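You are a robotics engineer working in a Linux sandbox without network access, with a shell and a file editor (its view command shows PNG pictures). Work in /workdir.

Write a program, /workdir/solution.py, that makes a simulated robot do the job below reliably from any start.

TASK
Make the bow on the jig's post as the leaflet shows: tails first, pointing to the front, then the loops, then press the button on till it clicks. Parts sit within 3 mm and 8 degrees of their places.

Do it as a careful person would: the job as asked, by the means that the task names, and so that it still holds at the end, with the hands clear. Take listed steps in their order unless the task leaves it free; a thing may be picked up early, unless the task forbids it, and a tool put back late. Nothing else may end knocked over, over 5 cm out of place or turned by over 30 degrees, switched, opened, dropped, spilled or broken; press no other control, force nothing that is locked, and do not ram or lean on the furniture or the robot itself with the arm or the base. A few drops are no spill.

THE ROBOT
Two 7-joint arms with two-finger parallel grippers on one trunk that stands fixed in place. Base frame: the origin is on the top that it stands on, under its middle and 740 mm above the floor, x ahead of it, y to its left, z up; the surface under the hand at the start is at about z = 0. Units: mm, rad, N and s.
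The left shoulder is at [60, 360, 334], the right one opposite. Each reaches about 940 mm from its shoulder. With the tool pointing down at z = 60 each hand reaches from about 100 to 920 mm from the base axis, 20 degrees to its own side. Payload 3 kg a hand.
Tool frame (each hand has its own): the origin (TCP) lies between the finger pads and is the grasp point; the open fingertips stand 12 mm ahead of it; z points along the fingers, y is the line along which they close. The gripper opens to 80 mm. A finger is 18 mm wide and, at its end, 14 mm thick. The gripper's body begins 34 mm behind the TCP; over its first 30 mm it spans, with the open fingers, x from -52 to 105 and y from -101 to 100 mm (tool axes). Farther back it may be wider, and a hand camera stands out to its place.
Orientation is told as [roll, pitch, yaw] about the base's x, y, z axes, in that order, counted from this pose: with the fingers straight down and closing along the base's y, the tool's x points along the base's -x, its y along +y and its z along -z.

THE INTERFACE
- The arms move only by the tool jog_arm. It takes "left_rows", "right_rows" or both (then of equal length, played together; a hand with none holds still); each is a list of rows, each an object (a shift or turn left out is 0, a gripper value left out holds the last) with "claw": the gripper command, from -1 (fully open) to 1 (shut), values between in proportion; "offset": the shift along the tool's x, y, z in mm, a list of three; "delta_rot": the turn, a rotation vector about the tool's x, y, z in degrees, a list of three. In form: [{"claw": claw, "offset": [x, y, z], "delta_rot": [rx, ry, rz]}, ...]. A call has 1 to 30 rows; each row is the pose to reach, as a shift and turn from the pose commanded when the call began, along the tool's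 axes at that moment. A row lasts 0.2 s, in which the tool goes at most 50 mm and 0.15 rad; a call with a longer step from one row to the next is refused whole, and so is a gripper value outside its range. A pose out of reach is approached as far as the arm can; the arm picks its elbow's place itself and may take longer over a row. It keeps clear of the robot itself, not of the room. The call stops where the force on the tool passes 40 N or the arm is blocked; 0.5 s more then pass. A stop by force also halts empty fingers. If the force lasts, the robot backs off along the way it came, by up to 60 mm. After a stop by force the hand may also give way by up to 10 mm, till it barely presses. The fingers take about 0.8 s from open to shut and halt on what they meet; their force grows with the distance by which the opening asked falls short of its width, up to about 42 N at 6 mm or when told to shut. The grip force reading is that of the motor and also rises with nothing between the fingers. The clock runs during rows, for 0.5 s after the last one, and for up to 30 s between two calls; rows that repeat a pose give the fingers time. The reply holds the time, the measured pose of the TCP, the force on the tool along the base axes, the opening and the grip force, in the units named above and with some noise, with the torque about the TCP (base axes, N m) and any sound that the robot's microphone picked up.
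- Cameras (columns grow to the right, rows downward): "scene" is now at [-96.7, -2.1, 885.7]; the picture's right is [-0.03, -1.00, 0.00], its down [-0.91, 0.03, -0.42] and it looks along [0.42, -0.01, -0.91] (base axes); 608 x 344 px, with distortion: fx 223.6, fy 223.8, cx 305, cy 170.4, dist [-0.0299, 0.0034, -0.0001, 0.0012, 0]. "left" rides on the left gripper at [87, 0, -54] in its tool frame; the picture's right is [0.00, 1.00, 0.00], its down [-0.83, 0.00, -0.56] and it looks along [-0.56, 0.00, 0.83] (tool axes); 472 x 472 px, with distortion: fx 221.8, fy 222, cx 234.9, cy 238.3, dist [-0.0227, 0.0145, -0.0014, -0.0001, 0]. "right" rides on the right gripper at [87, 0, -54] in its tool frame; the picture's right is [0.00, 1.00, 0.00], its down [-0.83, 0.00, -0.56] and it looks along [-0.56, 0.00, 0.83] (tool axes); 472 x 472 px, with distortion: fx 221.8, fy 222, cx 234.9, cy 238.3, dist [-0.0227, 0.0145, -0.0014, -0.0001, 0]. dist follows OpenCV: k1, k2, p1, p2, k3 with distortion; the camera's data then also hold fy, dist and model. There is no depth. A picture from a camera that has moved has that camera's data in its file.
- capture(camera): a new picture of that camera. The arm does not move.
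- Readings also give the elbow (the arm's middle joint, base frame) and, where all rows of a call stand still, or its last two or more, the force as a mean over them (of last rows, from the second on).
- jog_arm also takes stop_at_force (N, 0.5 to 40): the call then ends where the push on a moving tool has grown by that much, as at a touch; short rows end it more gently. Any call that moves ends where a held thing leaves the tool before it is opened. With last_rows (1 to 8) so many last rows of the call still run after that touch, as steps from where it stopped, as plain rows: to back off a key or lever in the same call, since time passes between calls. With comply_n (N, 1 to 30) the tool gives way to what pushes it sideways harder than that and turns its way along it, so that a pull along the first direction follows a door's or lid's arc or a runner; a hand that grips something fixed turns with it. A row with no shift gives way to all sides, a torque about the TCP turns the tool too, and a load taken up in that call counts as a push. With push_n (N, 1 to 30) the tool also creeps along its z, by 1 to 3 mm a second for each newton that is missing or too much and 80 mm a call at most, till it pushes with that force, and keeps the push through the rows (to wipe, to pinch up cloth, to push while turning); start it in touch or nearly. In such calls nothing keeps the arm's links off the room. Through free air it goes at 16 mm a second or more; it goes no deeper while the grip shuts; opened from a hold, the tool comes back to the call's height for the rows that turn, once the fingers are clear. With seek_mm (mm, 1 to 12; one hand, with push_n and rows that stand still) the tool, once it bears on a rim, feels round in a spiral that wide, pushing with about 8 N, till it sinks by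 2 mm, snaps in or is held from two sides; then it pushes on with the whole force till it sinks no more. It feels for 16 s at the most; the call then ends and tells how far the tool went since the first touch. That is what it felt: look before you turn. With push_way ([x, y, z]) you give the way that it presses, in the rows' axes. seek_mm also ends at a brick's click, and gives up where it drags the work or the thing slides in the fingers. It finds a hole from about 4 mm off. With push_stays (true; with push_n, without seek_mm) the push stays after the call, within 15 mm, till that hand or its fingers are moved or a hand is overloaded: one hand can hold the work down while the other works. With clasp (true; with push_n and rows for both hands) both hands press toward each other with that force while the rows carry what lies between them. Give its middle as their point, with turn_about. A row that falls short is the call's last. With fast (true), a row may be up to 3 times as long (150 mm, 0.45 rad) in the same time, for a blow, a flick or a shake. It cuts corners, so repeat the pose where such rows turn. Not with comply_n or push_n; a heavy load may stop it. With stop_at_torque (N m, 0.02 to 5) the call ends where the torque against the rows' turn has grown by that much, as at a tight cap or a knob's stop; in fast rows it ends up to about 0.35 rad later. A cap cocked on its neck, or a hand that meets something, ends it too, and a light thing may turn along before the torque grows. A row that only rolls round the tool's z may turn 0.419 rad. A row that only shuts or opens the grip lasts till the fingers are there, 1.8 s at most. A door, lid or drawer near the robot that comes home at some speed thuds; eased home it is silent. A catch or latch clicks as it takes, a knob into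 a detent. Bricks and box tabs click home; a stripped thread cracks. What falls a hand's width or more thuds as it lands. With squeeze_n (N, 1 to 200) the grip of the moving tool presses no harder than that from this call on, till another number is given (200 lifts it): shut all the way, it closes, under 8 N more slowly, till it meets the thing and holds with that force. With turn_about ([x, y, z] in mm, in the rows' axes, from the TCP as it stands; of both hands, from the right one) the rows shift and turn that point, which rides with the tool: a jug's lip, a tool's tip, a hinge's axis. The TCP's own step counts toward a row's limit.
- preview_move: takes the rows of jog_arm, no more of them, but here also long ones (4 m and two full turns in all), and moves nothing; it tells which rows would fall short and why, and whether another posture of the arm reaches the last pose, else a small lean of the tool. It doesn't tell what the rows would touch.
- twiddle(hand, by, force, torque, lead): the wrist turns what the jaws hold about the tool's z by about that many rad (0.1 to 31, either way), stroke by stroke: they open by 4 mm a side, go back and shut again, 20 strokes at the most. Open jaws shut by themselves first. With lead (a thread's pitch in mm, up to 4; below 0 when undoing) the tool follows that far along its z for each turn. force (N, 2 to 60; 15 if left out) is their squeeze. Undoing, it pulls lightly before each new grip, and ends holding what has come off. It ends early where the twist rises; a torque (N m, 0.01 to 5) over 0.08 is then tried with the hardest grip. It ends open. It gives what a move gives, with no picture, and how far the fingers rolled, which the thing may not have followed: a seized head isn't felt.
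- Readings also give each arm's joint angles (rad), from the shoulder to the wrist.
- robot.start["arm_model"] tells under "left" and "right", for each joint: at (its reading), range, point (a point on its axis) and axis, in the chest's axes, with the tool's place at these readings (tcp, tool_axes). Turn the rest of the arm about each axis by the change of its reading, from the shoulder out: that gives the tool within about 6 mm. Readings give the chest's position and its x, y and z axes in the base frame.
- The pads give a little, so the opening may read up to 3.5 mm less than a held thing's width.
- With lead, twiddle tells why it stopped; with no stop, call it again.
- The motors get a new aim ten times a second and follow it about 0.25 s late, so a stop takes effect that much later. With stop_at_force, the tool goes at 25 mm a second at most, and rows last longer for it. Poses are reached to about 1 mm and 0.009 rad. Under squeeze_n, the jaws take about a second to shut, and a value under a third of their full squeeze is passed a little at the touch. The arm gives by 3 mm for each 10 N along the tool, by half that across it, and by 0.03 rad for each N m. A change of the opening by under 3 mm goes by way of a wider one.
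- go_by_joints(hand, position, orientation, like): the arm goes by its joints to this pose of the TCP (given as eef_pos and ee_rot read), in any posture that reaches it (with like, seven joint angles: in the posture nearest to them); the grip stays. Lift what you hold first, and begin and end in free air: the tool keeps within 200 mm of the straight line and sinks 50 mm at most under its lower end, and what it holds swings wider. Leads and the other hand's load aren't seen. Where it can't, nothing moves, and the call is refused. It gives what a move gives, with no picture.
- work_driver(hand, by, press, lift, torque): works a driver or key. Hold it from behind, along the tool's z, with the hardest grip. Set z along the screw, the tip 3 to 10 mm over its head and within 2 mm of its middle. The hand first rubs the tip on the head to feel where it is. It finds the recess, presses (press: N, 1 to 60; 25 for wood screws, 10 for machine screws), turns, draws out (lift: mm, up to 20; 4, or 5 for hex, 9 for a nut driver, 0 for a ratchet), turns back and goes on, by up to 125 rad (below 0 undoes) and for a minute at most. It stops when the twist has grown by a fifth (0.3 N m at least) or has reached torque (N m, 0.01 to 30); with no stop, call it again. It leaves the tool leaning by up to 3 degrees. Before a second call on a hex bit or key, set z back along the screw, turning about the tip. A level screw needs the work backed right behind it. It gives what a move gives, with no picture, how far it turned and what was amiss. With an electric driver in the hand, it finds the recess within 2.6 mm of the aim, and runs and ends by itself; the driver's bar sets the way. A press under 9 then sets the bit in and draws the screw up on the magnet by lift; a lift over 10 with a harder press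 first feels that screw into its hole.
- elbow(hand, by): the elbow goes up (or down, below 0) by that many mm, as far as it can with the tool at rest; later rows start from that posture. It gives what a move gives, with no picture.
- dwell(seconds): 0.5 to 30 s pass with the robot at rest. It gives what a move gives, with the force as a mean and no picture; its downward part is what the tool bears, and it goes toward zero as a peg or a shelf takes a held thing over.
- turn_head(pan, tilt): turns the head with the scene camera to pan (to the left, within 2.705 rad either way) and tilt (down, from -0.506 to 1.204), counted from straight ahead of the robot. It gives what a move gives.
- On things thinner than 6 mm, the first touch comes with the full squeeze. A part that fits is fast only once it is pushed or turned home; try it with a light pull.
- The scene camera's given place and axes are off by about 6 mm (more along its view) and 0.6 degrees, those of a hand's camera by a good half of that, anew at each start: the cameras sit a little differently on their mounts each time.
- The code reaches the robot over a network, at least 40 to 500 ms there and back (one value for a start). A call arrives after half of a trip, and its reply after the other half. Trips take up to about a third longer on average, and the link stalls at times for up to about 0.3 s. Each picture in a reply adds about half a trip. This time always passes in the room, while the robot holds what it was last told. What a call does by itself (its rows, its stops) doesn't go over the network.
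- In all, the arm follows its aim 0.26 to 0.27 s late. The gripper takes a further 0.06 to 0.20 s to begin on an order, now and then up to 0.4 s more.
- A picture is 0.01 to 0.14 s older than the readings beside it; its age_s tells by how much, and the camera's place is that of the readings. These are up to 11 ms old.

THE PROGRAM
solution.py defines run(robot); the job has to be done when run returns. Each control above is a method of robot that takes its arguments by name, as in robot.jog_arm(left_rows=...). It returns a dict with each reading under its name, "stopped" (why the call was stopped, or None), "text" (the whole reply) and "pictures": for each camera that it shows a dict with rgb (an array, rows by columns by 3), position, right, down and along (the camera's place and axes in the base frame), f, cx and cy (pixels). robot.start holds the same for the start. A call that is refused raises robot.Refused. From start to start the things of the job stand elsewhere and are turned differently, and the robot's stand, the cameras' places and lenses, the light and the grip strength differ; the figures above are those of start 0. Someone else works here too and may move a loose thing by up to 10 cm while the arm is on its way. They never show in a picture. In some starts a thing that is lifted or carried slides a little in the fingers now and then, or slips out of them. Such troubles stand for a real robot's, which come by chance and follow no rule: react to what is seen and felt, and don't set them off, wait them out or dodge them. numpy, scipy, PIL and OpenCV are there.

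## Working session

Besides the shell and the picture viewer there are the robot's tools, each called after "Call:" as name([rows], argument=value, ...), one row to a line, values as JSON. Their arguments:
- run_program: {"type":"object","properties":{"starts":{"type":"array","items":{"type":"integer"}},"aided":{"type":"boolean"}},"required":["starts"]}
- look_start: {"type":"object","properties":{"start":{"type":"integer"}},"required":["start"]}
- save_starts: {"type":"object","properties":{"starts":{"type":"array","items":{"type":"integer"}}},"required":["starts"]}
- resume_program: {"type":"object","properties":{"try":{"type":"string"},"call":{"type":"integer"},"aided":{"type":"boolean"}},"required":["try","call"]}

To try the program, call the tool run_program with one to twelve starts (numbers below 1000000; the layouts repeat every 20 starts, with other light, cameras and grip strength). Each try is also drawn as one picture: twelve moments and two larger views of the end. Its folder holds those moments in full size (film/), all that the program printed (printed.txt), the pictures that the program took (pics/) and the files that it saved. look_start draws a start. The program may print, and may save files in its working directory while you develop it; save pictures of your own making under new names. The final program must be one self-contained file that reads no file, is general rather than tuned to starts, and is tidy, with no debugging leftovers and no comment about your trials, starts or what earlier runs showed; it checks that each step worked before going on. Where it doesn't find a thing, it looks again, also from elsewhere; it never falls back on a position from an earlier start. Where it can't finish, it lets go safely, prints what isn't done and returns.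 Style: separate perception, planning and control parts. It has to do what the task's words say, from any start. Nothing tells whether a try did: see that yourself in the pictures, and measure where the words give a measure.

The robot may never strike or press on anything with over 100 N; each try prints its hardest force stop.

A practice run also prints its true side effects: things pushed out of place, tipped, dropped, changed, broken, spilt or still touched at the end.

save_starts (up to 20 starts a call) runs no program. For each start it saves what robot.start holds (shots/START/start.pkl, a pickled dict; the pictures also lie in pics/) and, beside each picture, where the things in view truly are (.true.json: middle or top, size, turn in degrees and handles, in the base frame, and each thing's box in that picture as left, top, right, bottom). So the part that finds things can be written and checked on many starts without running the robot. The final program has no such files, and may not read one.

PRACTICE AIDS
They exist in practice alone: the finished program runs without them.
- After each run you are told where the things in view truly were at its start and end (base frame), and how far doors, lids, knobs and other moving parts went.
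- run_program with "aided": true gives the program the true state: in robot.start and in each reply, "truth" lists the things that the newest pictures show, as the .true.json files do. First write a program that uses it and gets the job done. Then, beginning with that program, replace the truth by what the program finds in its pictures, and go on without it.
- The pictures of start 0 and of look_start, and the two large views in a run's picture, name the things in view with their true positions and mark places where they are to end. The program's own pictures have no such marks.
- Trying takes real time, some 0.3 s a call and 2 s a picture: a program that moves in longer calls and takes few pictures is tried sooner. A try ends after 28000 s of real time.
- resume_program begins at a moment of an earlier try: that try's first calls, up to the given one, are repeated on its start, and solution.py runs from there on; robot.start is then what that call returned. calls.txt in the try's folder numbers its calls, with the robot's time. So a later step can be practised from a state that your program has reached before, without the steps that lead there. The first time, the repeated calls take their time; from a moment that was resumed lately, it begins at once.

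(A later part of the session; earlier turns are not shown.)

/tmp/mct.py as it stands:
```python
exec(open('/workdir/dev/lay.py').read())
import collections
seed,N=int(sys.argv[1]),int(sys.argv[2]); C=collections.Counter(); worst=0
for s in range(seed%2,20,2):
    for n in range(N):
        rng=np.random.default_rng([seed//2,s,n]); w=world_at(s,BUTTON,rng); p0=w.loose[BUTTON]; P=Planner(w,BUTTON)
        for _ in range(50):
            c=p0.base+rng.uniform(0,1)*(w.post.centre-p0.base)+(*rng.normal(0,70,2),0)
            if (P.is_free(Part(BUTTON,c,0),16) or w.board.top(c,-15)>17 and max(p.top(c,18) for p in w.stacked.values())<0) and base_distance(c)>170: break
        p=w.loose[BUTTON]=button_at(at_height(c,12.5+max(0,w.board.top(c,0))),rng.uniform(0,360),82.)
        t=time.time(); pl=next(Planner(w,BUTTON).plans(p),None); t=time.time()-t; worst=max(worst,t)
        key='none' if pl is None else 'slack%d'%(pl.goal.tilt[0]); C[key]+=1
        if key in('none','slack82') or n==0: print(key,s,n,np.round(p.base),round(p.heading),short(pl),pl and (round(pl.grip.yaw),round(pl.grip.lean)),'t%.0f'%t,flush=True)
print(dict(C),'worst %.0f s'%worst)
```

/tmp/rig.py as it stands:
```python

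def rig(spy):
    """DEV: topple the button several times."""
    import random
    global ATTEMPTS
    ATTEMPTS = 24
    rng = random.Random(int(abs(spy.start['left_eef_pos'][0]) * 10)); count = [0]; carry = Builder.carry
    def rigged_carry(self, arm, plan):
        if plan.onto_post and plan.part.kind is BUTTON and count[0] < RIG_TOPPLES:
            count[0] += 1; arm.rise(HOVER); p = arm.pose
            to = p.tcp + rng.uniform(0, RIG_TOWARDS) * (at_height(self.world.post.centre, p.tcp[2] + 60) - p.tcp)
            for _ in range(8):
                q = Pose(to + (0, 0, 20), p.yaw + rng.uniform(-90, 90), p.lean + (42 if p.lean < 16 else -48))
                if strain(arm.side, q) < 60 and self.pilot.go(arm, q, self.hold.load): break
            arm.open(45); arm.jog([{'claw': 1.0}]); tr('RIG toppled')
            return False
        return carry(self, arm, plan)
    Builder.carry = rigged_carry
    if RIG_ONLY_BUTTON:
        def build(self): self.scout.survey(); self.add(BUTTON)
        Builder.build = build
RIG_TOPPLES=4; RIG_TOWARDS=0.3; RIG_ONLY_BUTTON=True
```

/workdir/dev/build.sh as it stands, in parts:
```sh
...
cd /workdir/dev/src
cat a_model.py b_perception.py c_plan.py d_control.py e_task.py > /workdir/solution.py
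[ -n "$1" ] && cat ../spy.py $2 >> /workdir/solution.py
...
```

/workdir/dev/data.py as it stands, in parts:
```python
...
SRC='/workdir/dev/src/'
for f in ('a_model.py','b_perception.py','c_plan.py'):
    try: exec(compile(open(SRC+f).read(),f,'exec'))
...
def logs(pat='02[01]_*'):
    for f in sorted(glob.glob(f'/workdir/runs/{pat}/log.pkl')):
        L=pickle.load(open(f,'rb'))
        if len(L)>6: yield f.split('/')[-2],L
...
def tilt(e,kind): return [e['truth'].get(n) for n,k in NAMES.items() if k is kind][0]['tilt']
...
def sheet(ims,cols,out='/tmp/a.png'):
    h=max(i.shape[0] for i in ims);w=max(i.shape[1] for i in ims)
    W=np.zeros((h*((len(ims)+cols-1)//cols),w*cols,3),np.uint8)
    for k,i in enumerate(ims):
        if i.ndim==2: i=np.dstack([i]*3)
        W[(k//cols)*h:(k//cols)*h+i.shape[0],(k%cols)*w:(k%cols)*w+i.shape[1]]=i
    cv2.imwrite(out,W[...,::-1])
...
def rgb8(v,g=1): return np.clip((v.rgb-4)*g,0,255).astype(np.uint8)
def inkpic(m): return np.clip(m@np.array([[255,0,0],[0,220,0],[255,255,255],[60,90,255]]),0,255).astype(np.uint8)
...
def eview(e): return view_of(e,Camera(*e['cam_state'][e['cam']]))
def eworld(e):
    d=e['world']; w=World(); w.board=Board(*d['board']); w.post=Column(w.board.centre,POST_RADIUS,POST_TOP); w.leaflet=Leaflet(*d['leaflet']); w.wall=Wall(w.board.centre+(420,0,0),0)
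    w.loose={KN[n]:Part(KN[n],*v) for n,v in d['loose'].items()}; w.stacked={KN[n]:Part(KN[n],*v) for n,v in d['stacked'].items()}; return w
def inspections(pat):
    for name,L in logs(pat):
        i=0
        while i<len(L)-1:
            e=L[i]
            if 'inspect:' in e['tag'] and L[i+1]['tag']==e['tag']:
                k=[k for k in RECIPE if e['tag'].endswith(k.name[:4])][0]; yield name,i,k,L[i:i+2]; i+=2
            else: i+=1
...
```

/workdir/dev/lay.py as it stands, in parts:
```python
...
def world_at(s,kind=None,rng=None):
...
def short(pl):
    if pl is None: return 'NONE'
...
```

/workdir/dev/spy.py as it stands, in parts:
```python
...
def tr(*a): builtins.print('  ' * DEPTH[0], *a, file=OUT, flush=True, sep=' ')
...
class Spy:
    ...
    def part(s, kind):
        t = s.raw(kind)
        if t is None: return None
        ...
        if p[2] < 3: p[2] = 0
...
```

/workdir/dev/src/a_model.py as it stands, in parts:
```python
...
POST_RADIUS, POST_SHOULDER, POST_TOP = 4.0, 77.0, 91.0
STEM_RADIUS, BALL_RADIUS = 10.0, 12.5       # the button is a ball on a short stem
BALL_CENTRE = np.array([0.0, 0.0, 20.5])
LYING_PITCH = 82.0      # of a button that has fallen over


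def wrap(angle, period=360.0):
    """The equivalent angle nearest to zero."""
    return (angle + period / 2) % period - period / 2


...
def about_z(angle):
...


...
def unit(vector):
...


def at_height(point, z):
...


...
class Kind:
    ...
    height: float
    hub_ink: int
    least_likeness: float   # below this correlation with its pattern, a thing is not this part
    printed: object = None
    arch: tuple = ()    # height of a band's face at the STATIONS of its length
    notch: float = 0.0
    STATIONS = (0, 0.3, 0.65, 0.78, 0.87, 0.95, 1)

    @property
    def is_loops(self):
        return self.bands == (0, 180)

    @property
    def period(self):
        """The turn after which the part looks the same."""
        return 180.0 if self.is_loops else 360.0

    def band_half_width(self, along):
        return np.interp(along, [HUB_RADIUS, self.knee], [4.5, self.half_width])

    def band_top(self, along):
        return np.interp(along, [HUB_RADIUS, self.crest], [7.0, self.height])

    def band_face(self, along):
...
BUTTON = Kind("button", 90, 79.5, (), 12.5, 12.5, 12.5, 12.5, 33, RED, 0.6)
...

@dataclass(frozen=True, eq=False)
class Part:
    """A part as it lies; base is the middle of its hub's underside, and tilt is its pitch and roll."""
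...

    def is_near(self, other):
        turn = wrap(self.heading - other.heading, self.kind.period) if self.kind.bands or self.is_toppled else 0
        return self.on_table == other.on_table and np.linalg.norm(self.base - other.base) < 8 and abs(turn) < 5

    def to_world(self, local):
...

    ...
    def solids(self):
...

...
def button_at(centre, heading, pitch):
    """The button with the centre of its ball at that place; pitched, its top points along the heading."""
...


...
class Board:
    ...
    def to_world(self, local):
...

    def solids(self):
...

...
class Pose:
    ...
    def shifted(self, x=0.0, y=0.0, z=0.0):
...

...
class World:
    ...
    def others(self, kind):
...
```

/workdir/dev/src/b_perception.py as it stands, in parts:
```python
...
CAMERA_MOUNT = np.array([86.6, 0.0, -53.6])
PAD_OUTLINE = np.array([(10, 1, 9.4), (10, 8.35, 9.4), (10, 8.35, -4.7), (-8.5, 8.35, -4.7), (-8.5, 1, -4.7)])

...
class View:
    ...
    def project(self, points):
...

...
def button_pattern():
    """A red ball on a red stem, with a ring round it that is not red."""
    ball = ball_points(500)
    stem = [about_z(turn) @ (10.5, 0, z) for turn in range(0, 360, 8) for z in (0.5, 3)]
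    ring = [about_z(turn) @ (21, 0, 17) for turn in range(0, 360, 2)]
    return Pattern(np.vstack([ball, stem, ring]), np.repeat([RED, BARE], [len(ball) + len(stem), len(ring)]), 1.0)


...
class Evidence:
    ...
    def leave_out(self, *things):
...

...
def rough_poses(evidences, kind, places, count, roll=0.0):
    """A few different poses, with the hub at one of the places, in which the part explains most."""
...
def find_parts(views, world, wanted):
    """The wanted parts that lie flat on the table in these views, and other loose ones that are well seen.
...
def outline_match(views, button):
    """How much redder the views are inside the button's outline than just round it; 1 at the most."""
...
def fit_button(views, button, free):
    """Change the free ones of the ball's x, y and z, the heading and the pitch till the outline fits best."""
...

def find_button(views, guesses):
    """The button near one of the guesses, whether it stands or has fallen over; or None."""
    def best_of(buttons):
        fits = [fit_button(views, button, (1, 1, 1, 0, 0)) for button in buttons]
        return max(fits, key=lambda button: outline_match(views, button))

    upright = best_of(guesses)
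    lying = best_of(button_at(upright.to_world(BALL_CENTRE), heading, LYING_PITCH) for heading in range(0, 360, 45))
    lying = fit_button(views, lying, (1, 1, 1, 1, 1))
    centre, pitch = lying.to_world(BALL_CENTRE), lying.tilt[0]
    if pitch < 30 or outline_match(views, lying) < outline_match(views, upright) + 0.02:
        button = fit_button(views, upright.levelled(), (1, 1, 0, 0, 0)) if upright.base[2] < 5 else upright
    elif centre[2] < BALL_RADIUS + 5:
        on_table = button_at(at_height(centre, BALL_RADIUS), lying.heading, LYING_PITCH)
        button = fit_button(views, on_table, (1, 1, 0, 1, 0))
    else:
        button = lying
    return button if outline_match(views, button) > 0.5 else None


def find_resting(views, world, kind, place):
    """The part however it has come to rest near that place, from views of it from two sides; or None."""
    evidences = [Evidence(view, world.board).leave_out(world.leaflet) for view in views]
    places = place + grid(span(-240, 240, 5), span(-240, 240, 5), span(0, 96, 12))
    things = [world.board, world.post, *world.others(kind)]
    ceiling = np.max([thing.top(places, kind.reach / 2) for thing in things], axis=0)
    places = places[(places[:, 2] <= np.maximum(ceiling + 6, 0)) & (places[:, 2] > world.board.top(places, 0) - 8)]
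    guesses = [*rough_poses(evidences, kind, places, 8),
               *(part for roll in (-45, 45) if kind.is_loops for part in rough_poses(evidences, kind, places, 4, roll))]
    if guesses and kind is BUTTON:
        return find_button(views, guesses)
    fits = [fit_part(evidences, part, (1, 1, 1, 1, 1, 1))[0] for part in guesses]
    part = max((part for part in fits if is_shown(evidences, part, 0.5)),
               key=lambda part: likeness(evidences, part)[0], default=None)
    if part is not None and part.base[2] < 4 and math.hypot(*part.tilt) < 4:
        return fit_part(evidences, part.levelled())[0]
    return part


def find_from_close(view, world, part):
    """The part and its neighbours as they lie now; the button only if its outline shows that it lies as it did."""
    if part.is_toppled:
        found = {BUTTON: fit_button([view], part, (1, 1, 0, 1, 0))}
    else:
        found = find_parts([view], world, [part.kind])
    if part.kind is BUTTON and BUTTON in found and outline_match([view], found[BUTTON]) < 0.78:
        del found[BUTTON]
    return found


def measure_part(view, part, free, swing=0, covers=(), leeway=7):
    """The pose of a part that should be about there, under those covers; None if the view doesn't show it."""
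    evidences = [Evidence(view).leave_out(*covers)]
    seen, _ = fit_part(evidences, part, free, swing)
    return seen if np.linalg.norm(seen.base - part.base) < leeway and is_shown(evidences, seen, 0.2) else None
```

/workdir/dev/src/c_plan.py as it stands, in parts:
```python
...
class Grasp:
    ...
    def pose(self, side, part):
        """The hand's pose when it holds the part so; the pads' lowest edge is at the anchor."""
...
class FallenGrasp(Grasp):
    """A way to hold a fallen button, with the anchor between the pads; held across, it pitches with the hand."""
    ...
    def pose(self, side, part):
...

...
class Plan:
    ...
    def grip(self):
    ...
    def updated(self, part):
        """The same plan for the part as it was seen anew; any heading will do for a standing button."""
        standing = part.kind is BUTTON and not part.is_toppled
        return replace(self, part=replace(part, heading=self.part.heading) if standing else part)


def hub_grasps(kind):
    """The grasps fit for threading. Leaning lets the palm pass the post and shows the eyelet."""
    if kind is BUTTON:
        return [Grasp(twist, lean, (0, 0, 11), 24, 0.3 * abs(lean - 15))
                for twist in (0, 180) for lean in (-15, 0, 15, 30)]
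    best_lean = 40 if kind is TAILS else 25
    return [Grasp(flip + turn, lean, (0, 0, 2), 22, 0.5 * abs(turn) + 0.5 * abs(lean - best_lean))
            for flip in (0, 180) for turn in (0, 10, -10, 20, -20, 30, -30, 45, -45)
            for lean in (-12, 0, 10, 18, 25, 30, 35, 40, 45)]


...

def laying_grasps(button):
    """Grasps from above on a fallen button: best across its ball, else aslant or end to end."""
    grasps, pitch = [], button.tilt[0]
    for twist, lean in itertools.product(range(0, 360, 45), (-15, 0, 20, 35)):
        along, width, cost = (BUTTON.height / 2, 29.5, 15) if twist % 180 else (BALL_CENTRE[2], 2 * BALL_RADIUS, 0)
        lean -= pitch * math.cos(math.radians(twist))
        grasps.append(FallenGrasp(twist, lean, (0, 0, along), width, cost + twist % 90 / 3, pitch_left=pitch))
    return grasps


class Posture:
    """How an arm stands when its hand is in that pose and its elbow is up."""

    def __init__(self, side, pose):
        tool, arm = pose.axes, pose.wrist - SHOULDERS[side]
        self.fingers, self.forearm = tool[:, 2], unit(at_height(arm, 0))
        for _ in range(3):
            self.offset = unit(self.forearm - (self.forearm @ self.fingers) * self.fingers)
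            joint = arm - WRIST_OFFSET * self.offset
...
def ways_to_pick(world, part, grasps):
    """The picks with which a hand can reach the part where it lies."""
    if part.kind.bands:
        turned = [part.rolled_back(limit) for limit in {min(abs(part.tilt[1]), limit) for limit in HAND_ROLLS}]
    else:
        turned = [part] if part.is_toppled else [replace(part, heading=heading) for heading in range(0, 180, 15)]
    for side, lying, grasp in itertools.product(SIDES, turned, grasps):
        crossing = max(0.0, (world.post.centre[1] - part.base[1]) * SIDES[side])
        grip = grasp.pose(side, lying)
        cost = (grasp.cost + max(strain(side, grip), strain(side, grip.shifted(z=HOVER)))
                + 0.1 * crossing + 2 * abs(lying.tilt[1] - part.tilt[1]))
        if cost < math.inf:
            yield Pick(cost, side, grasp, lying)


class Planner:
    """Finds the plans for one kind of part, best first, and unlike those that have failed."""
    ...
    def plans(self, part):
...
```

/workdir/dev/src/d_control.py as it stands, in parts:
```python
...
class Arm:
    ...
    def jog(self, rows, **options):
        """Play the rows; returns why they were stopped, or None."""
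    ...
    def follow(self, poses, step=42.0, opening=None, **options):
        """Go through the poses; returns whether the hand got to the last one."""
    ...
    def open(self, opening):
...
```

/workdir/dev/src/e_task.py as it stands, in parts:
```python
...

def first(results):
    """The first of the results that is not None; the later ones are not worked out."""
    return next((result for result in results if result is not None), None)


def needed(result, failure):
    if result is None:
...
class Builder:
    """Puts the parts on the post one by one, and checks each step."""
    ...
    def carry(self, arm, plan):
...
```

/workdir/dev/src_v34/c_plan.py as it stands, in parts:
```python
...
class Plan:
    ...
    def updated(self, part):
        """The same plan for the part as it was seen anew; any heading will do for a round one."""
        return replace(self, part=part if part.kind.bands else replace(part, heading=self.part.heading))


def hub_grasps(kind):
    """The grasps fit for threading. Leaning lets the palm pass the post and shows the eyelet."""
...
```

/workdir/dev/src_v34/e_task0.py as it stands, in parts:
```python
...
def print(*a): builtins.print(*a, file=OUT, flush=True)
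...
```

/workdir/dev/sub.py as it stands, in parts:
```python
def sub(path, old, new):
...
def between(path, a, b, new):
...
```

```bash
cd /workdir; cat > /tmp/b5.py <<'EOF'
exec(open('/workdir/dev/data.py').read())
ims=[]
for pat,idx in (('038_start140',None),('038_start147',None)):
    name,L=next(logs(pat))
    sel=[(i,e) for i,e in enumerate(L) if e.get('truth',{}).get('red bow button') and e['truth']['red bow button']['tilt']>50 and 'cam_state' in e]
    sel=sel[:4] if '140' in pat else sel[:6]+sel[-2:]
    for i,e in sel:
        v=eview(e); T=e['truth']['red bow button']; c=np.array(T['centre'],float); u=v.project(c).astype(int); R=40
        im=cv2.copyMakeBorder(rgb8(v),R,R,R,R,cv2.BORDER_CONSTANT)[max(0,u[1]):u[1]+2*R,max(0,u[0]):u[0]+2*R]
        print(name,i,e['tag'],T['centre'],T['tilt'],u)
        if im.size: ims.append(cv2.resize(im,(320,320),interpolation=cv2.INTER_CUBIC))
sheet(ims,4)
EOF
timeout 200 python3 /tmp/b5.py; sed -n '/call 283/,/call 288/p' runs/038_start141/trace.txt | cut -c1-200; sed -n '282,287p;353,361p' runs/038_start141/calls.txt | cut -c1-250
```

```text
038_start140 9 find_dropped:butt find_again:butt inspect:butt [502.0, -272.0, 13.0] 90 [254 225]
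038_start140 10 find_dropped:butt find_again:butt inspect:butt [502.0, -272.0, 13.0] 90 [362 225]
038_start140 11 find_dropped:butt find_again:butt inspect:butt [502.0, -272.0, 13.0] 90 [165 212]
038_start140 12 find_dropped:butt find_again:butt inspect:butt [502.0, -272.0, 13.0] 90 [276 212]
038_start147 13 find_dropped:butt find_again:butt inspect:butt [453.0, -164.0, 17.0] 180 [225 215]
038_start147 14 find_dropped:butt find_again:butt inspect:butt [453.0, -164.0, 17.0] 180 [334 215]
038_start147 15 add:butt approach:butt recheck:butt [453.0, -164.0, 17.0] 180 [234 271]
038_start147 16 approach:butt find_again:butt inspect:butt [453.0, -164.0, 17.0] 180 [181 215]
038_start147 17 approach:butt find_again:butt inspect:butt [453.0, -164.0, 17.0] 180 [286 218]
038_start147 18 add:butt take [454.0, -165.0, 17.0] 179 [233 325]
038_start147 31 find_dropped:butt find_again:butt inspect:butt [279.0, -23.0, 13.0] 90 [176 228]
038_start147 32 find_dropped:butt find_again:butt inspect:butt [279.0, -23.0, 13.0] 90 [287 227]
   > take(right Plan(right 0/-39 w25.0 SHIFT butt[507.1 202.5   0.2] h30 t[7. 0.] c37)) call 283
   < take -> True 
   > carry(right Plan(right 0/-39 w25.0 SHIFT butt[507.1 202.5   0.2] h30 t[7. 0.] c37)) call 284
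     = go(right Pose[507. 202.  80.  30. -32.  -0.]) -> False 
        at Pose[525. 208.  71. 171.  43.  -0.] [1.133, 0.866, -0.197, 1.566, -0.995, 0.654, -1.162]
   < carry -> False 
   > recover(right butt) call 285
     > find_dropped(butt [549.  203.7  64.4]) call 288
282 470.5 s jog_arm
283 472.5 s jog_arm
284 473.7 s jog_arm
285 475.0 s jog_arm
286 476.0 s jog_arm
287 477.9 s jog_arm
353 596.2 s jog_arm
354 600.5 s jog_arm
355 601.5 s jog_arm
356 603.6 s jog_arm
357 605.1 s jog_arm
358 605.2 s preview_move
359 608.8 s jog_arm
360 608.8 s preview_move
361 612.1 s jog_arm
```

View /tmp/a.png

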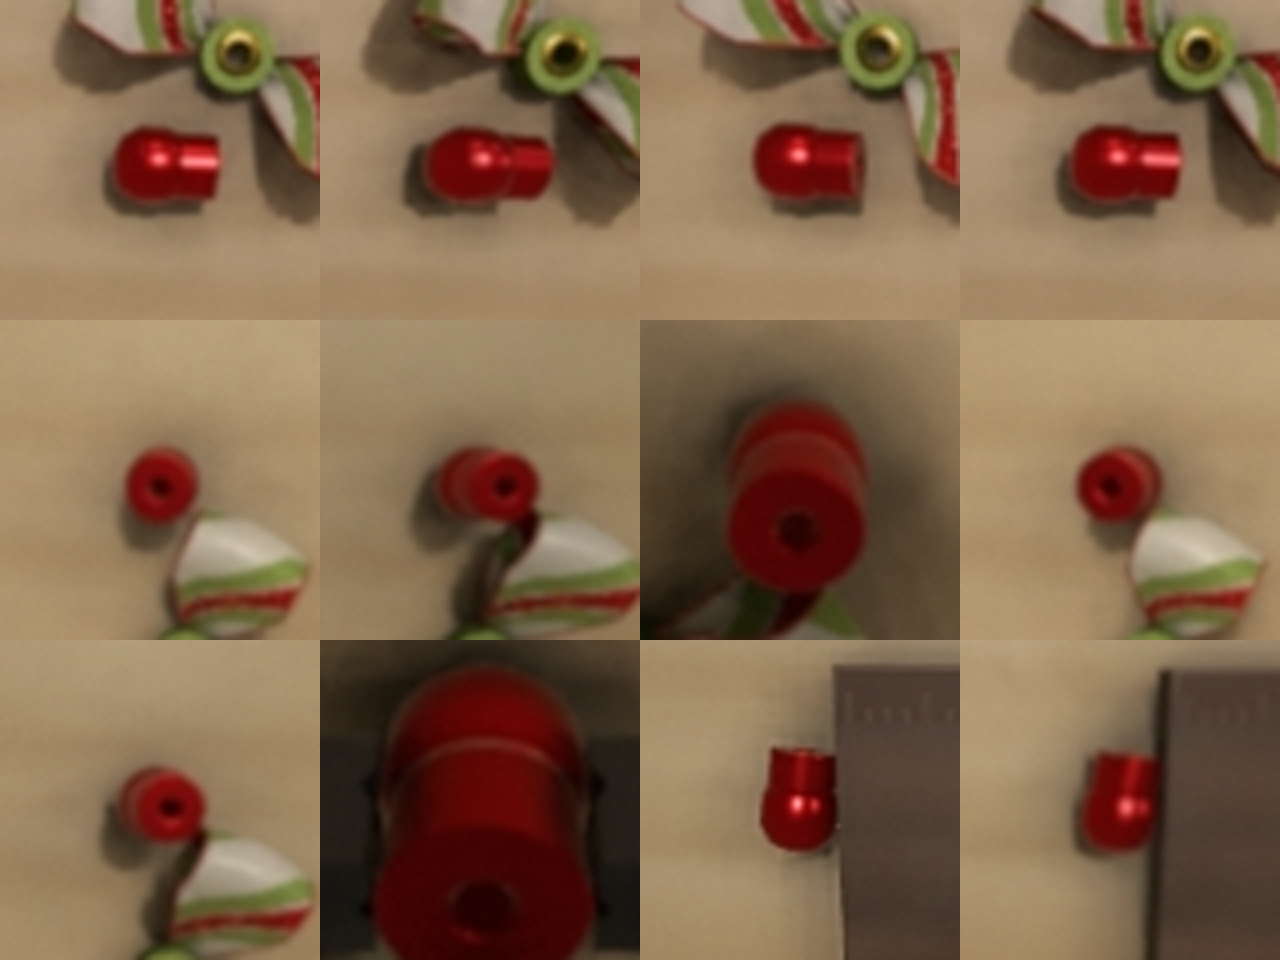

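```bash
cd /workdir; cat > /tmp/e4.py <<'EOF'
exec(open('/workdir/dev/sub.py').read())
sub('a_model.py','''LYING_PITCH = 82.0      # of a button that has fallen over
''','''LYING_PITCH = 84.0      # of a button that has fallen on its side
''')
sub('a_model.py','''    def is_near(self, other):
        turn = wrap(self.heading - other.heading, self.kind.period) if self.kind.bands or self.is_toppled else 0
''','''    @property
    def is_round(self):
        """Whether it is the same in any heading, as the button is when it stands on either end."""
        return self.kind is BUTTON and self.tilt[0] % 180 == 0

    def is_near(self, other):
        turn = 0 if self.is_round else wrap(self.heading - other.heading, self.kind.period)
''')
sub('a_model.py','''@dataclass(frozen=True, eq=False)
class Column:''','''def ball_height(pitch):
    """How high the centre of the button's ball is over what it rests on."""
    return BALL_RADIUS if pitch else BALL_CENTRE[2]


@dataclass(frozen=True, eq=False)
class Column:''')
between('b_perception.py','def find_button(views, guesses):','def find_resting(','''def best_rest(views, guess, free_height):
    """The button near the guess in the way of resting that fits best: upright, on its head or on its side."""
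    floor = guess.to_world(BALL_CENTRE) - (0, 0, ball_height(guess.tilt[0]))
    ways = [(0, 0), (0, 180), *((heading, LYING_PITCH) for heading in range(0, 360, 45))]
    fits = [fit_button(views, button_at(floor + (0, 0, ball_height(pitch)), heading, pitch), (1, 1, free_height, 0, 0))
            for heading, pitch in ways]
    fits = [fit if fit.is_round else fit_button(views, fit, (1, 1, free_height, 1, 0))
            for fit in sorted(fits, key=lambda fit: -outline_match(views, fit))[:4]]
    return max(fits, key=lambda fit: outline_match(views, fit) - 0.015 * fit.is_toppled)


def find_button(views, guesses):
    """The button near one of the guesses, however it rests; or None."""
    fits = [fit_button(views, guess, (1, 1, 1, 0, 0)) for guess in guesses]
    button = best_rest(views, max(fits, key=lambda fit: outline_match(views, fit)), 1)
    centre, pitch = button.to_world(BALL_CENTRE), button.tilt[0]
    if centre[2] < ball_height(pitch) + 6:
        on_table = button_at(at_height(centre, ball_height(pitch)), button.heading, pitch)
        button = fit_button(views, on_table, (1, 1, 0, not button.is_round, 0))
    elif not button.is_round:
        button = fit_button(views, button, (1, 1, 1, 1, 1))
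    return button if outline_match(views, button) > FAR_MATCH else None


''')
sub('b_perception.py','''    guesses = [*rough_poses(evidences, kind, places, 8),
               *(part for roll in (-45, 45) if kind.is_loops for part in rough_poses(evidences, kind, places, 4, roll))]
    if guesses and kind is BUTTON:
        return find_button(views, guesses)
''','''    guesses = [*rough_poses(evidences, kind, places, 8),
               *(part for roll in (-45, 45) if kind.is_loops for part in rough_poses(evidences, kind, places, 4, roll))]
    if kind is BUTTON:
        in_the_open = [evidence.leave_out(*world.others(kind)) for evidence in evidences]
        return first(find_button(views, some) for some in (list(rough_poses(in_the_open, kind, places, 3)), guesses) if some)
''')
between('b_perception.py','def find_from_close(view, world, part):','def measure_part(','''def find_from_close(view, world, part):
    """The part and its neighbours as they lie now; the button's outline tells how it rests."""
    found = {} if part.is_toppled else find_parts([view], world, [part.kind])
    if part.kind is BUTTON:
        button = found.pop(BUTTON, part)
        if button is part or outline_match([view], button) < CLOSE_MATCH:
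            button = best_rest([view], button, 0)
        if outline_match([view], button) >= CLOSE_MATCH:
            found[BUTTON] = button
    return found


''')
sub('b_perception.py','''PAD_OUTLINE =''','''FAR_MATCH, CLOSE_MATCH = 0.6, 0.78      # the least that the button's outline matches, from afar and from close by
PAD_OUTLINE =''')
sub('e_task.py','''def first(results):
    """The first of the results that is not None; the later ones are not worked out."""
    return next((result for result in results if result is not None), None)


''','')
sub('a_model.py','''def wrap(angle''','''def first(results):
    """The first of the results that is not None; the later ones are not worked out."""
    return next((result for result in results if result is not None), None)


def wrap(angle''')
between('c_plan.py','        """The same plan for the part as it was seen anew','def hub_grasps','''        """The same plan for the part as it was seen anew; any heading will do for a round one."""
        return replace(self, part=replace(part, heading=self.part.heading) if part.is_round else part)


''')
between('c_plan.py','def laying_grasps(button):','class Posture:','''def laying_grasps(button):
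    """Grasps from above on a fallen button, best across its ball; one that stands on its head is tipped over."""
    grasps, pitch = [], button.tilt[0]
    twists, pitch_left = ((0, 180), 115) if button.is_round else (range(0, 360, 15), pitch)
    for twist, lean in itertools.product(twists, (-15, 0, 20, 35)):
        along, width, cost = (BUTTON.height / 2, 29.5, 15) if twist % 180 else (BALL_CENTRE[2], 2 * BALL_RADIUS, 0)
        grasps.append(FallenGrasp(twist, lean - pitch * math.cos(math.radians(twist)), (0, 0, along), width,
                                  cost + abs(wrap(twist, 90)) / 3, pitch_left=pitch_left))
    return grasps


''')
sub('c_plan.py','''        turned = [part] if part.is_toppled else [replace(part, heading=heading) for heading in range(0, 180, 15)]
''','''        turned = [replace(part, heading=heading) for heading in range(0, 180, 15)] if part.is_round else [part]
''')
EOF
python3 /tmp/e4.py
cat > /tmp/b2.py <<'EOF'
exec(open('/workdir/dev/data.py').read())
n=0
for pat in sys.argv[2:]:
  for name,i,k,es in inspections(pat):
    if k is not BUTTON or 'cam_state' not in es[0]: continue
    if '038_start140' in name and i>14: continue
    n+=1
    if n%2!=int(sys.argv[1]): continue
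    T=[e['truth'].get('red bow button') for e in es]; T=T[0] or T[1]
    vs=[eview(e) for e in es]; w=eworld(es[0]); place=at_height((vs[0].tcp+vs[1].tcp)/2,0)-(37,0,0); t=time.time()
    p=find_resting(vs,w,BUTTON,place); t=time.time()-t
    print(name,i,T and (T['centre'],T['tilt']),'->',p and ((p.to_world(np.array([0,0,16.5]))-(T['centre'] if T else 0)).round(1),round(p.heading),round(p.tilt[0]),'m%.2f'%outline_match(vs,p),p.on_table),'t%.0f'%t,flush=True)
EOF
(OMP_NUM_THREADS=1 timeout 560 python3 /tmp/b2.py 0 '038*' '037*' > /tmp/m0.txt 2>&1 & OMP_NUM_THREADS=1 timeout 560 python3 /tmp/b2.py 1 '038*' '037*' > /tmp/m1.txt 2>&1; wait); sort -k1,1 -k2,2n /tmp/m0.txt /tmp/m1.txt
```

```text
037_start140 39 ([416.0, -187.0, 13.0], 82) -> (array([-2.1,  2.9, -0.9]), 45, 84, 'm0.67', False) t11
037_start142 31 ([444.0, 53.0, 17.0], 0) -> (array([-0.6, -1.3, -0.5]), 0, 0, 'm0.86', True) t8
037_start145 33 ([497.0, -91.0, 17.0], 0) -> (array([ 0.9,  1.2, -0.5]), 0, 0, 'm0.84', True) t7
038_start140 9 ([502.0, -272.0, 13.0], 90) -> (array([ 1.1, -0.6, -0.9]), 267, 84, 'm0.88', False) t10
038_start140 11 ([502.0, -272.0, 13.0], 90) -> (array([ 0.3, -0.4, -0.9]), 267, 84, 'm0.88', False) t8
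038_start140 13 ([502.0, -272.0, 13.0], 90) -> None t11
038_start141 9 ([507.0, 166.0, 17.0], 0) -> (array([-1.9, -1.2, -0.5]), 0, 0, 'm0.84', True) t8
038_start141 13 ([585.0, 171.0, 13.0], 82) -> (array([ 0.4,  1.5, -0.9]), 156, 84, 'm0.89', False) t9
038_start141 15 ([585.0, 171.0, 13.0], 82) -> (array([ 0.4, -0.5, -0.9]), 156, 84, 'm0.87', False) t10
038_start141 19 ([485.0, 161.0, 13.0], 90) -> (array([-0. , -0.1, -0.9]), 183, 84, 'm0.88', False) t7
038_start141 22 ([485.0, 161.0, 13.0], 90) -> (array([ 0.2,  0. , -0.9]), 180, 84, 'm0.87', False) t7
038_start141 24 ([495.0, 160.0, 17.0], 0) -> (array([ 0.6,  0. , -0.5]), 0, 0, 'm0.86', True) t8
038_start141 28 ([503.0, 157.0, 13.0], 90) -> (array([ 1.2, -0.2, -0.9]), 27, 84, 'm0.88', False) t8
038_start141 31 ([485.0, 155.0, 12.0], 85) -> (array([1.2, 0.2, 0.1]), 0, 84, 'm0.88', False) t8
038_start141 34 ([466.0, 150.0, 17.0], 0) -> (array([ 0.1, -0.1, -0.5]), 0, 0, 'm0.86', True) t7
038_start141 38 ([532.0, 206.0, 13.0], 84) -> (array([ 0.6,  1.4, -0.9]), 171, 84, 'm0.89', False) t9
038_start141 40 ([532.0, 206.0, 13.0], 84) -> (array([ 0.8,  0.6, -0.9]), 171, 84, 'm0.86', False) t9
038_start141 43 ([497.0, 228.0, 13.0], 84) -> (array([-0.3, -0.6, -0.9]), -3, 84, 'm0.86', False) t8
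038_start141 45 ([497.0, 228.0, 13.0], 84) -> (array([-1.6,  0.9, -0.9]), 3, 84, 'm0.77', False) t9
038_start141 49 ([487.0, 231.0, 12.0], 85) -> (array([-0.1, -0.5,  0.1]), 183, 84, 'm0.86', False) t7
038_start141 52 ([496.0, 224.0, 17.0], 0) -> (array([ 0.9, -0.4, -0.5]), 0, 0, 'm0.86', True) t7
038_start143 9 ([317.0, -383.0, 13.0], 83) -> (array([-1.5,  0.1, -0.9]), 33, 84, 'm0.89', False) t10
038_start143 11 ([317.0, -383.0, 13.0], 83) -> (array([-0.8, -0.1, -0.9]), 33, 84, 'm0.89', False) t10
038_start143 14 ([303.0, -392.0, 17.0], 0) -> (array([-0.5,  0.6, -0.5]), 0, 0, 'm0.86', True) t8
038_start143 19 ([266.0, -483.0, 17.0], 0) -> (array([-0.8,  0.1, -0.5]), 0, 0, 'm0.87', True) t7
038_start143 23 ([265.0, -483.0, 17.0], 0) -> (array([-1.2,  0.2, -0.5]), 0, 0, 'm0.87', True) t8
038_start143 27 ([265.0, -484.0, 17.0], 0) -> (array([-0.4,  1. , -0.5]), 0, 0, 'm0.88', True) t8
038_start147 13 ([453.0, -164.0, 17.0], 180) -> (array([ 0.7, -0.6, -0.5]), 0, 180, 'm0.82', False) t8
038_start147 16 ([453.0, -164.0, 17.0], 180) -> (array([ 1.2, -0.3, -0.5]), 0, 0, 'm0.84', True) t9
038_start147 19 ([416.0, -189.0, 13.0], 82) -> (array([ 0.5, -0.4, -0.9]), 12, 84, 'm0.87', False) t9
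038_start147 22 ([396.0, -190.0, 13.0], 83) -> (array([-0.5, -0.4, -0.9]), 360, 84, 'm0.86', False) t9
038_start147 25 ([380.0, -194.0, 17.0], 0) -> (array([ 0.6,  0. , -0.5]), 0, 0, 'm0.83', True) t7
038_start147 29 ([279.0, -23.0, 13.0], 90) -> (array([ 0.3, -0.6, -0.9]), -12, 84, 'm0.81', False) t7
038_start147 31 ([279.0, -23.0, 13.0], 90) -> (array([ 0.1, -0.6, -0.9]), -6, 84, 'm0.83', False) t11
```

```bash
cd /workdir; cat > /tmp/b6.py <<'EOF'
exec(open('/workdir/dev/data.py').read())
for name,L in logs('038_start14[137]'):
    for i,e in enumerate(L):
        if 'recheck:butt' in e['tag'] and e['truth'].get('red bow button'):
            v=eview(e); w=eworld(e); T=e['truth']['red bow button']; b=w.loose[BUTTON]
            if b.is_toppled: b=button_at(b.to_world(BALL_CENTRE),b.heading,84.)
            t=time.time(); p=find_from_close(v,w,b).get(BUTTON); t=time.time()-t
            print(name,i,T['tilt'],round(b.heading),'->',p and ((p.to_world(np.array([0,0,16.5]))-T['centre']).round(1),round(p.heading),round(p.tilt[0]),'m%.2f'%outline_match([v],p),p.on_table),'t%.0f'%t,flush=True)
EOF
timeout 300 python3 /tmp/b6.py
cat > /tmp/p1.py <<'EOF'
exec(open('/workdir/dev/lay.py').read())
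w=world_at(7,BUTTON)
for p in (button_at(np.array([283.,-23,12.5]),-6,84.),button_at(np.array([283.,-23,12.5]),0,84.),button_at(np.array([283.,-23,12.5]),90,84.),button_at(np.array([453.,-164,12.5]),0,180)):
    w.loose[BUTTON]=p; t=time.time(); pl=next(Planner(w,BUTTON).plans(p),None); print(short(pl),pl and (pl.grip.lean,pl.goal.tilt,pl.grasp.pose(pl.side,pl.goal).lean),time.time()-t)
EOF
timeout 200 python3 /tmp/p1.py
```

```text
038_start141 7 0 0 -> (array([ 0.4, -0.4, -0.5]), 0, 0, 'm0.89', True) t0
038_start141 11 0 0 -> (array([-0.1, -0.6, -0.5]), 0, 0, 'm0.88', True) t0
038_start141 17 82 156 -> (array([ 0.1,  0.8, -0.9]), 159, 84, 'm0.85', False) t2
038_start141 18 82 159 -> (array([ 0. , -0.4, -0.9]), 156, 84, 'm0.85', False) t2
038_start141 21 90 180 -> (array([-1.4,  0.1, -0.9]), 183, 84, 'm0.78', False) t1
038_start141 26 0 0 -> (array([ 0.3, -0.8, -0.5]), 0, 0, 'm0.89', True) t0
038_start141 30 90 27 -> (array([ 1.1, -0.3, -0.9]), 24, 84, 'm0.87', False) t2
038_start141 33 85 0 -> (array([1.3, 0.8, 0.1]), 3, 84, 'm0.87', False) t1
038_start141 36 0 0 -> (array([-0. , -1. , -0.5]), 0, 0, 'm0.89', True) t0
038_start141 42 84 171 -> (array([ 1.2,  0.3, -0.9]), 171, 84, 'm0.84', False) t1
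038_start141 47 84 3 -> (array([ 0.8, -0.1, -0.9]), -6, 84, 'm0.87', False) t1
038_start141 48 84 -6 -> (array([ 0.8, -0.1, -0.9]), -6, 84, 'm0.89', False) t1
038_start141 51 85 180 -> (array([ 0.4, -0.4,  0.1]), 180, 84, 'm0.84', False) t1
038_start141 54 0 0 -> (array([ 0.5, -0.7, -0.5]), 0, 0, 'm0.88', True) t0
038_start143 7 0 0 -> (array([-0.7, -0.5, -0.5]), 0, 0, 'm0.89', True) t0
038_start143 13 83 33 -> (array([-0.6, -1. , -0.9]), 33, 84, 'm0.86', False) t2
038_start143 16 0 0 -> (array([-1.2,  0.1, -0.5]), 0, 0, 'm0.91', True) t0
038_start143 17 0 0 -> (array([-0.7, -0.4, -0.5]), 0, 0, 'm0.90', True) t0
038_start143 21 0 0 -> (array([ 0. , -0.3, -0.5]), 0, 0, 'm0.90', True) t0
038_start143 25 0 0 -> (array([-0.6, -0.1, -0.5]), 0, 0, 'm0.90', True) t0
038_start143 29 0 0 -> (array([ 0. ,  0.4, -0.5]), 0, 0, 'm0.90', True) t0
038_start147 11 0 0 -> (array([ 0. , -1. , -0.5]), 0, 0, 'm0.90', True) t0
038_start147 15 180 0 -> None t1
038_start147 21 82 9 -> (array([ 0.1,  0. , -0.9]), 12, 84, 'm0.87', False) t2
038_start147 24 83 0 -> (array([-0.3,  0.2, -0.9]), 0, 84, 'm0.88', False) t1
038_start147 27 0 0 -> (array([ 0. , -1. , -0.5]), 0, 0, 'm0.90', True) t0
NONE None 0.3091287612915039
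l 270/20.000000000000014B SHIFT[-14. -26.]315 c31 (20.0, (84.0, 0.0), 20.0) 0.4262807369232178
l 180/104.0B SHIFT[-14. -54.]-45 c17 (20.0, (84.0, 0.0), 20.0) 0.6249635219573975
r 0/-145.0B SHIFT[-40. -19.]-30 c27 (35.0, (115, 0.0), -30.0) 0.48030519485473633
```

```bash
cd /workdir; cat > /tmp/e5.py <<'EOF'
exec(open('/workdir/dev/sub.py').read())
between('b_perception.py','def find_from_close(view, world, part):','def measure_part(','''def find_from_close(view, world, part):
    """The part and its neighbours as they lie now; the button's outline tells how it rests."""
    found = {} if part.is_toppled else find_parts([view], world, [part.kind])
    if part.kind is BUTTON and not (BUTTON in found and outline_match([view], found[BUTTON]) > SURE_MATCH):
        button = best_rest([view], found.pop(BUTTON, part), 0)
        if outline_match([view], button) > LEAST_MATCH:
            found[BUTTON] = button
    return found


''')
sub('b_perception.py','''FAR_MATCH, CLOSE_MATCH = 0.6, 0.78      # the least that the button's outline matches, from afar and from close by
''','''LEAST_MATCH, SURE_MATCH = 0.6, 0.82     # of the button's outline: to be the button, and to rest as it is taken to
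''')
sub('b_perception.py','FAR_MATCH','LEAST_MATCH')
sub('b_perception.py','''    ways = [(0, 0), (0, 180), *((heading, LYING_PITCH) for heading in range(0, 360, 45))]
''','''    ways = {(0, 0), (0, 180), (guess.heading, guess.tilt[0]), *((way, LYING_PITCH) for way in range(0, 360, 45))}
''')
between('c_plan.py','def laying_grasps(button):','class Posture:','''def laying_grasps(button):
    """Grasps from above on a fallen button, best across its ball; one that stands on its head is tipped over."""
    pitch = button.tilt[0]
    holds = [(twist, tuple(BALL_CENTRE), 2 * BALL_RADIUS, 0) for twist in (0, 180)]
    if not button.is_round:
        holds += [(twist, (0, aside, BUTTON.height / 2), 29.5, 15 + abs(wrap(twist, 90)) / 3 + 3 * abs(aside))
                  for twist in range(0, 360, 10) for aside in (0, -3, 3)]
    return [FallenGrasp(twist, lean - pitch * math.cos(math.radians(twist)), *hold,
                        pitch_left=115 if button.is_round else pitch)
            for twist, *hold in holds for lean in (-15, 0, 20, 35)]


''')
EOF
python3 /tmp/e5.py; timeout 300 python3 /tmp/b6.py | grep -v "0 0 ->.* 0, 0, 'm0.[89]"; timeout 200 python3 /tmp/p1.py;  sed -i 's/rng.uniform(0,360),82\./rng.uniform(0,360),84./; s/slack82/slack84/' /tmp/mct.py
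(timeout 500 python3 /tmp/mct.py 0 5 > /tmp/m0.txt 2>&1 &  timeout 500 python3 /tmp/mct.py 1 5 > /tmp/m1.txt 2>&1; wait); grep -h "none\|Error\|line\|worst" /tmp/m0.txt /tmp/m1.txt
```

```text
038_start141 17 82 156 -> (array([ 0.1,  0.8, -0.9]), 159, 84, 'm0.85', False) t2
038_start141 18 82 159 -> (array([ 0. , -0.4, -0.9]), 156, 84, 'm0.85', False) t2
038_start141 21 90 180 -> (array([-1.4,  0.1, -0.9]), 183, 84, 'm0.78', False) t1
038_start141 30 90 27 -> (array([ 1.1, -0.3, -0.9]), 24, 84, 'm0.87', False) t2
038_start141 33 85 0 -> (array([1.3, 0.8, 0.1]), 3, 84, 'm0.87', False) t1
038_start141 42 84 171 -> (array([ 1.2,  0.3, -0.9]), 171, 84, 'm0.84', False) t1
038_start141 47 84 3 -> (array([ 0.8, -0.1, -0.9]), -6, 84, 'm0.87', False) t1
038_start141 48 84 -6 -> (array([ 0.8, -0.1, -0.9]), -6, 84, 'm0.89', False) t1
038_start141 51 85 180 -> (array([ 0.4, -0.4,  0.1]), 180, 84, 'm0.84', False) t1
038_start143 13 83 33 -> (array([-0.6, -1. , -0.9]), 33, 84, 'm0.86', False) t1
038_start147 15 180 0 -> (array([ 5.6,  3.9, -4.9]), 42, 84, 'm0.77', False) t1
038_start147 21 82 9 -> (array([ 0.1,  0. , -0.9]), 12, 84, 'm0.87', False) t1
038_start147 24 83 0 -> (array([-0.3,  0.2, -0.9]), 0, 84, 'm0.88', False) t1
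l 280/5.413553075977882B SHIFT[-14. -26.]321 c43 (20.0, (84.0, 0.0), 20.0) 1.4139668941497803
l 270/20.000000000000014B SHIFT[-14. -26.]315 c31 (20.0, (84.0, 0.0), 20.0) 1.4821629524230957
l 180/104.0B SHIFT[-14. -54.]-45 c17 (20.0, (84.0, 0.0), 20.0) 1.768448829650879
r 0/-145.0B SHIFT[-40. -19.]-30 c27 (35.0, (115, 0.0), -30.0) 0.5637280941009521
none 2 0 [342. 217.  28.] 26 NONE None t2
{'slack0': 12, 'slack7': 11, 'none': 1, 'slack84': 15, 'slack14': 11} worst 2 s
none 1 4 [342. 236.  28.] 318 NONE None t2
none 19 1 [496.  63.  10.] 226 NONE None t1
{'slack0': 16, 'slack7': 10, 'slack14': 7, 'none': 2, 'slack84': 15} worst 2 s
```

```bash
cd /workdir; cat > /tmp/b7.py <<'EOF'
exec(open('/workdir/dev/data.py').read())
name,L=next(logs('038_start147')); ims=[]
for i in (15,):
    e=L[i]; v=eview(e); T=e['truth']['red bow button']; c=np.array(T['centre'],float)
    fits=[fit_button([v],button_at(at_height(c,ball_height(p)),h,p),(1,1,0,p==84,0)) for h,p in ((0,0),(0,180),(42,84))]
    u=v.project(c).astype(int); R=50; sc=4
    for b in fits:
        print(outline_match([v],b),b.to_world(np.array([0,0,16.5]))-c)
        for base in (rgb8(v,1.5),inkpic(v.inks)):
            im=cv2.resize(base[u[1]-R:u[1]+R,u[0]-R:u[0]+R],None,fx=sc,fy=sc,interpolation=cv2.INTER_CUBIC)
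            for s in b.solids():
                hull=cv2.convexHull(np.round(((v.project(s)-(u-R))+.5)*sc-.5).astype(np.int32)); cv2.polylines(im,[hull],True,(0,255,255),1)
            ims.append(im)
sheet(ims[0::2]+ims[1::2],3)
EOF
timeout 500 python3 /tmp/b7.py
```

```text
0.6357212790359225 [ 3.   1.5 -0.5]
0.7758570935458375 [ 1.   0.  -0.5]
0.7740781868938991 [ 6.04  4.34 -4.92]
```

View /tmp/a.png

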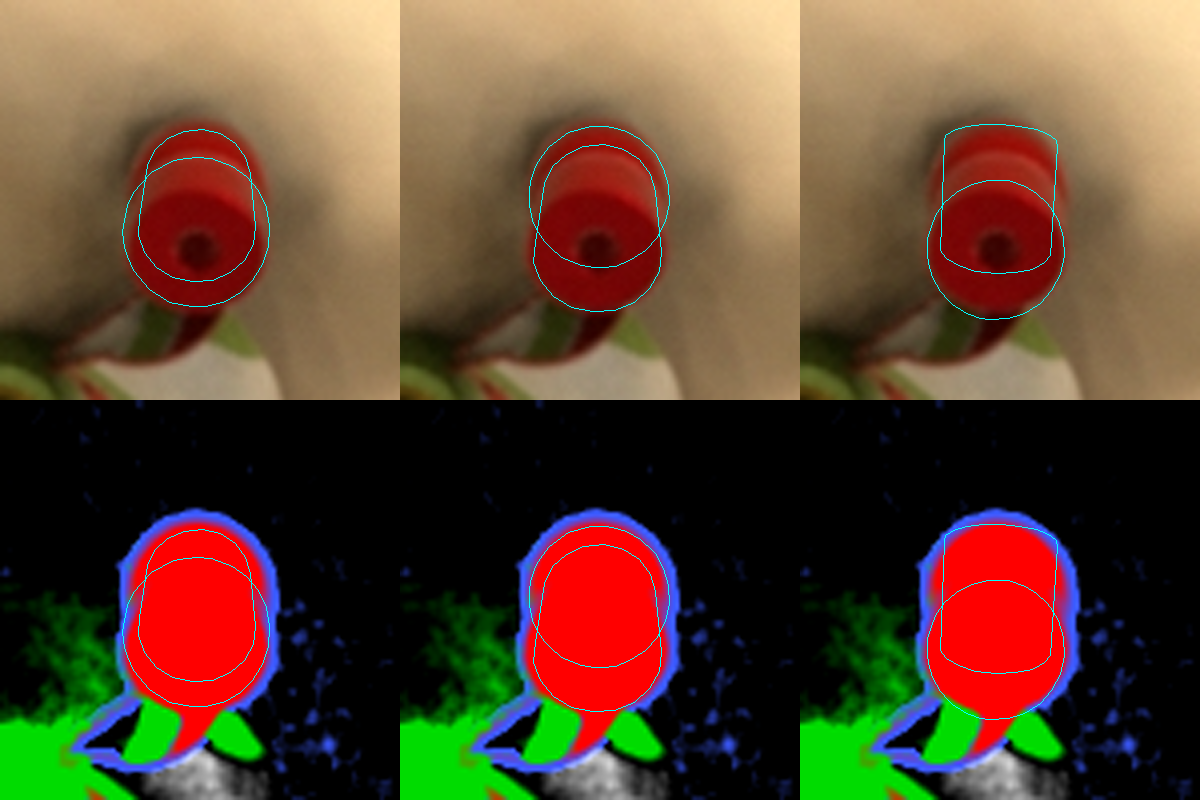

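```bash
cd /workdir; cat > /tmp/e6.py <<'EOF'
exec(open('/workdir/dev/sub.py').read())
sub('a_model.py','STEM_RADIUS, BALL_RADIUS = 10.0,','STEM_RADIUS, BALL_RADIUS = 10.5,')
sub('b_perception.py','about_z(turn) @ (10.5, 0, z)','about_z(turn) @ (STEM_RADIUS, 0, z)')
sub('b_perception.py','''    return max(fits, key=lambda fit: outline_match(views, fit) - 0.015 * fit.is_toppled)
''','''    return max(fits, key=lambda fit: outline_match(views, fit) + 0.04 * (fit.tilt == guess.tilt) + 0.015 * fit.is_round)
''')
sub('b_perception.py','''    """The button near the guess in the way of resting that fits best: upright, on its head or on its side."""
''','''    """The button near the guess, upright, on its head or on its side; in doubt it rests as the guess does."""
''')
EOF
python3 /tmp/e6.py; timeout 300 python3 /tmp/b6.py | grep -v "0 0 ->.* 0, 0, 'm0.[89]" | cut -c1-110
cat > dev/rig_bow.py <<'EOF'

def rig(spy):
    """DEV: drop the button over the bow."""
    import random
    global ATTEMPTS
    ATTEMPTS = 20
    rng = random.Random(int(abs(spy.start['left_eef_pos'][0]) * 10) + RIG_SEED); count = [0]; carry = Builder.carry
    def rigged_carry(self, arm, plan):
        ok = carry(self, arm, plan)
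        if ok and plan.onto_post and plan.part.kind is BUTTON and count[0] < RIG_DROPS:
            count[0] += 1; way = unit(at_height(plan.part.base - plan.goal.base, 0)); r = rng.uniform(*RIG_RANGE)
            arm.follow([arm.pose.shifted(z=22), arm.pose.shifted(*(about_z(rng.uniform(-30, 30)) @ way * r + (0, 0, 22)))])
            arm.open(45); arm.jog([{'claw': 1.0}]); tr('RIG dropped', r)
            return False
        return ok
    Builder.carry = rigged_carry
EOF
(cat dev/rig_bow.py; echo "RIG_DROPS=2; RIG_RANGE=(10,110); RIG_SEED=1") > /tmp/rig.py; dev/build.sh dev /tmp/rig.py
```

```text
038_start141 17 82 156 -> (array([-0.4,  0.8, -0.9]), 159, 84, 'm0.88', False) t2
038_start141 18 82 159 -> (array([ 0. , -0.4, -0.9]), 156, 84, 'm0.88', False) t2
038_start141 21 90 180 -> (array([-1.4, -0.1, -0.9]), 180, 84, 'm0.82', False) t1
038_start141 30 90 27 -> (array([ 1.1, -0.3, -0.9]), 24, 84, 'm0.91', False) t2
038_start141 33 85 0 -> (array([1.8, 1.1, 0.1]), 0, 84, 'm0.89', False) t1
038_start141 42 84 171 -> (array([ 1.2,  0.3, -0.9]), 171, 84, 'm0.87', False) t2
038_start141 47 84 3 -> (array([ 0.8, -0.1, -0.9]), -6, 84, 'm0.91', False) t2
038_start141 48 84 -6 -> (array([ 1.3, -0.1, -0.9]), -6, 84, 'm0.91', False) t1
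038_start141 51 85 180 -> (array([ 0.4, -0.2,  0.1]), 183, 84, 'm0.86', False) t1
038_start143 13 83 33 -> (array([-0.6, -1. , -0.9]), 33, 84, 'm0.89', False) t1
038_start147 15 180 0 -> (array([ 1. , -0.4, -0.5]), 0, 180, 'm0.82', False) t1
038_start147 21 82 9 -> (array([ 0.1,  0. , -0.9]), 12, 84, 'm0.89', False) t2
038_start147 24 83 0 -> (array([-0.3, -0.3, -0.9]), 0, 84, 'm0.90', False) t1
2246 /workdir/solution.py
```

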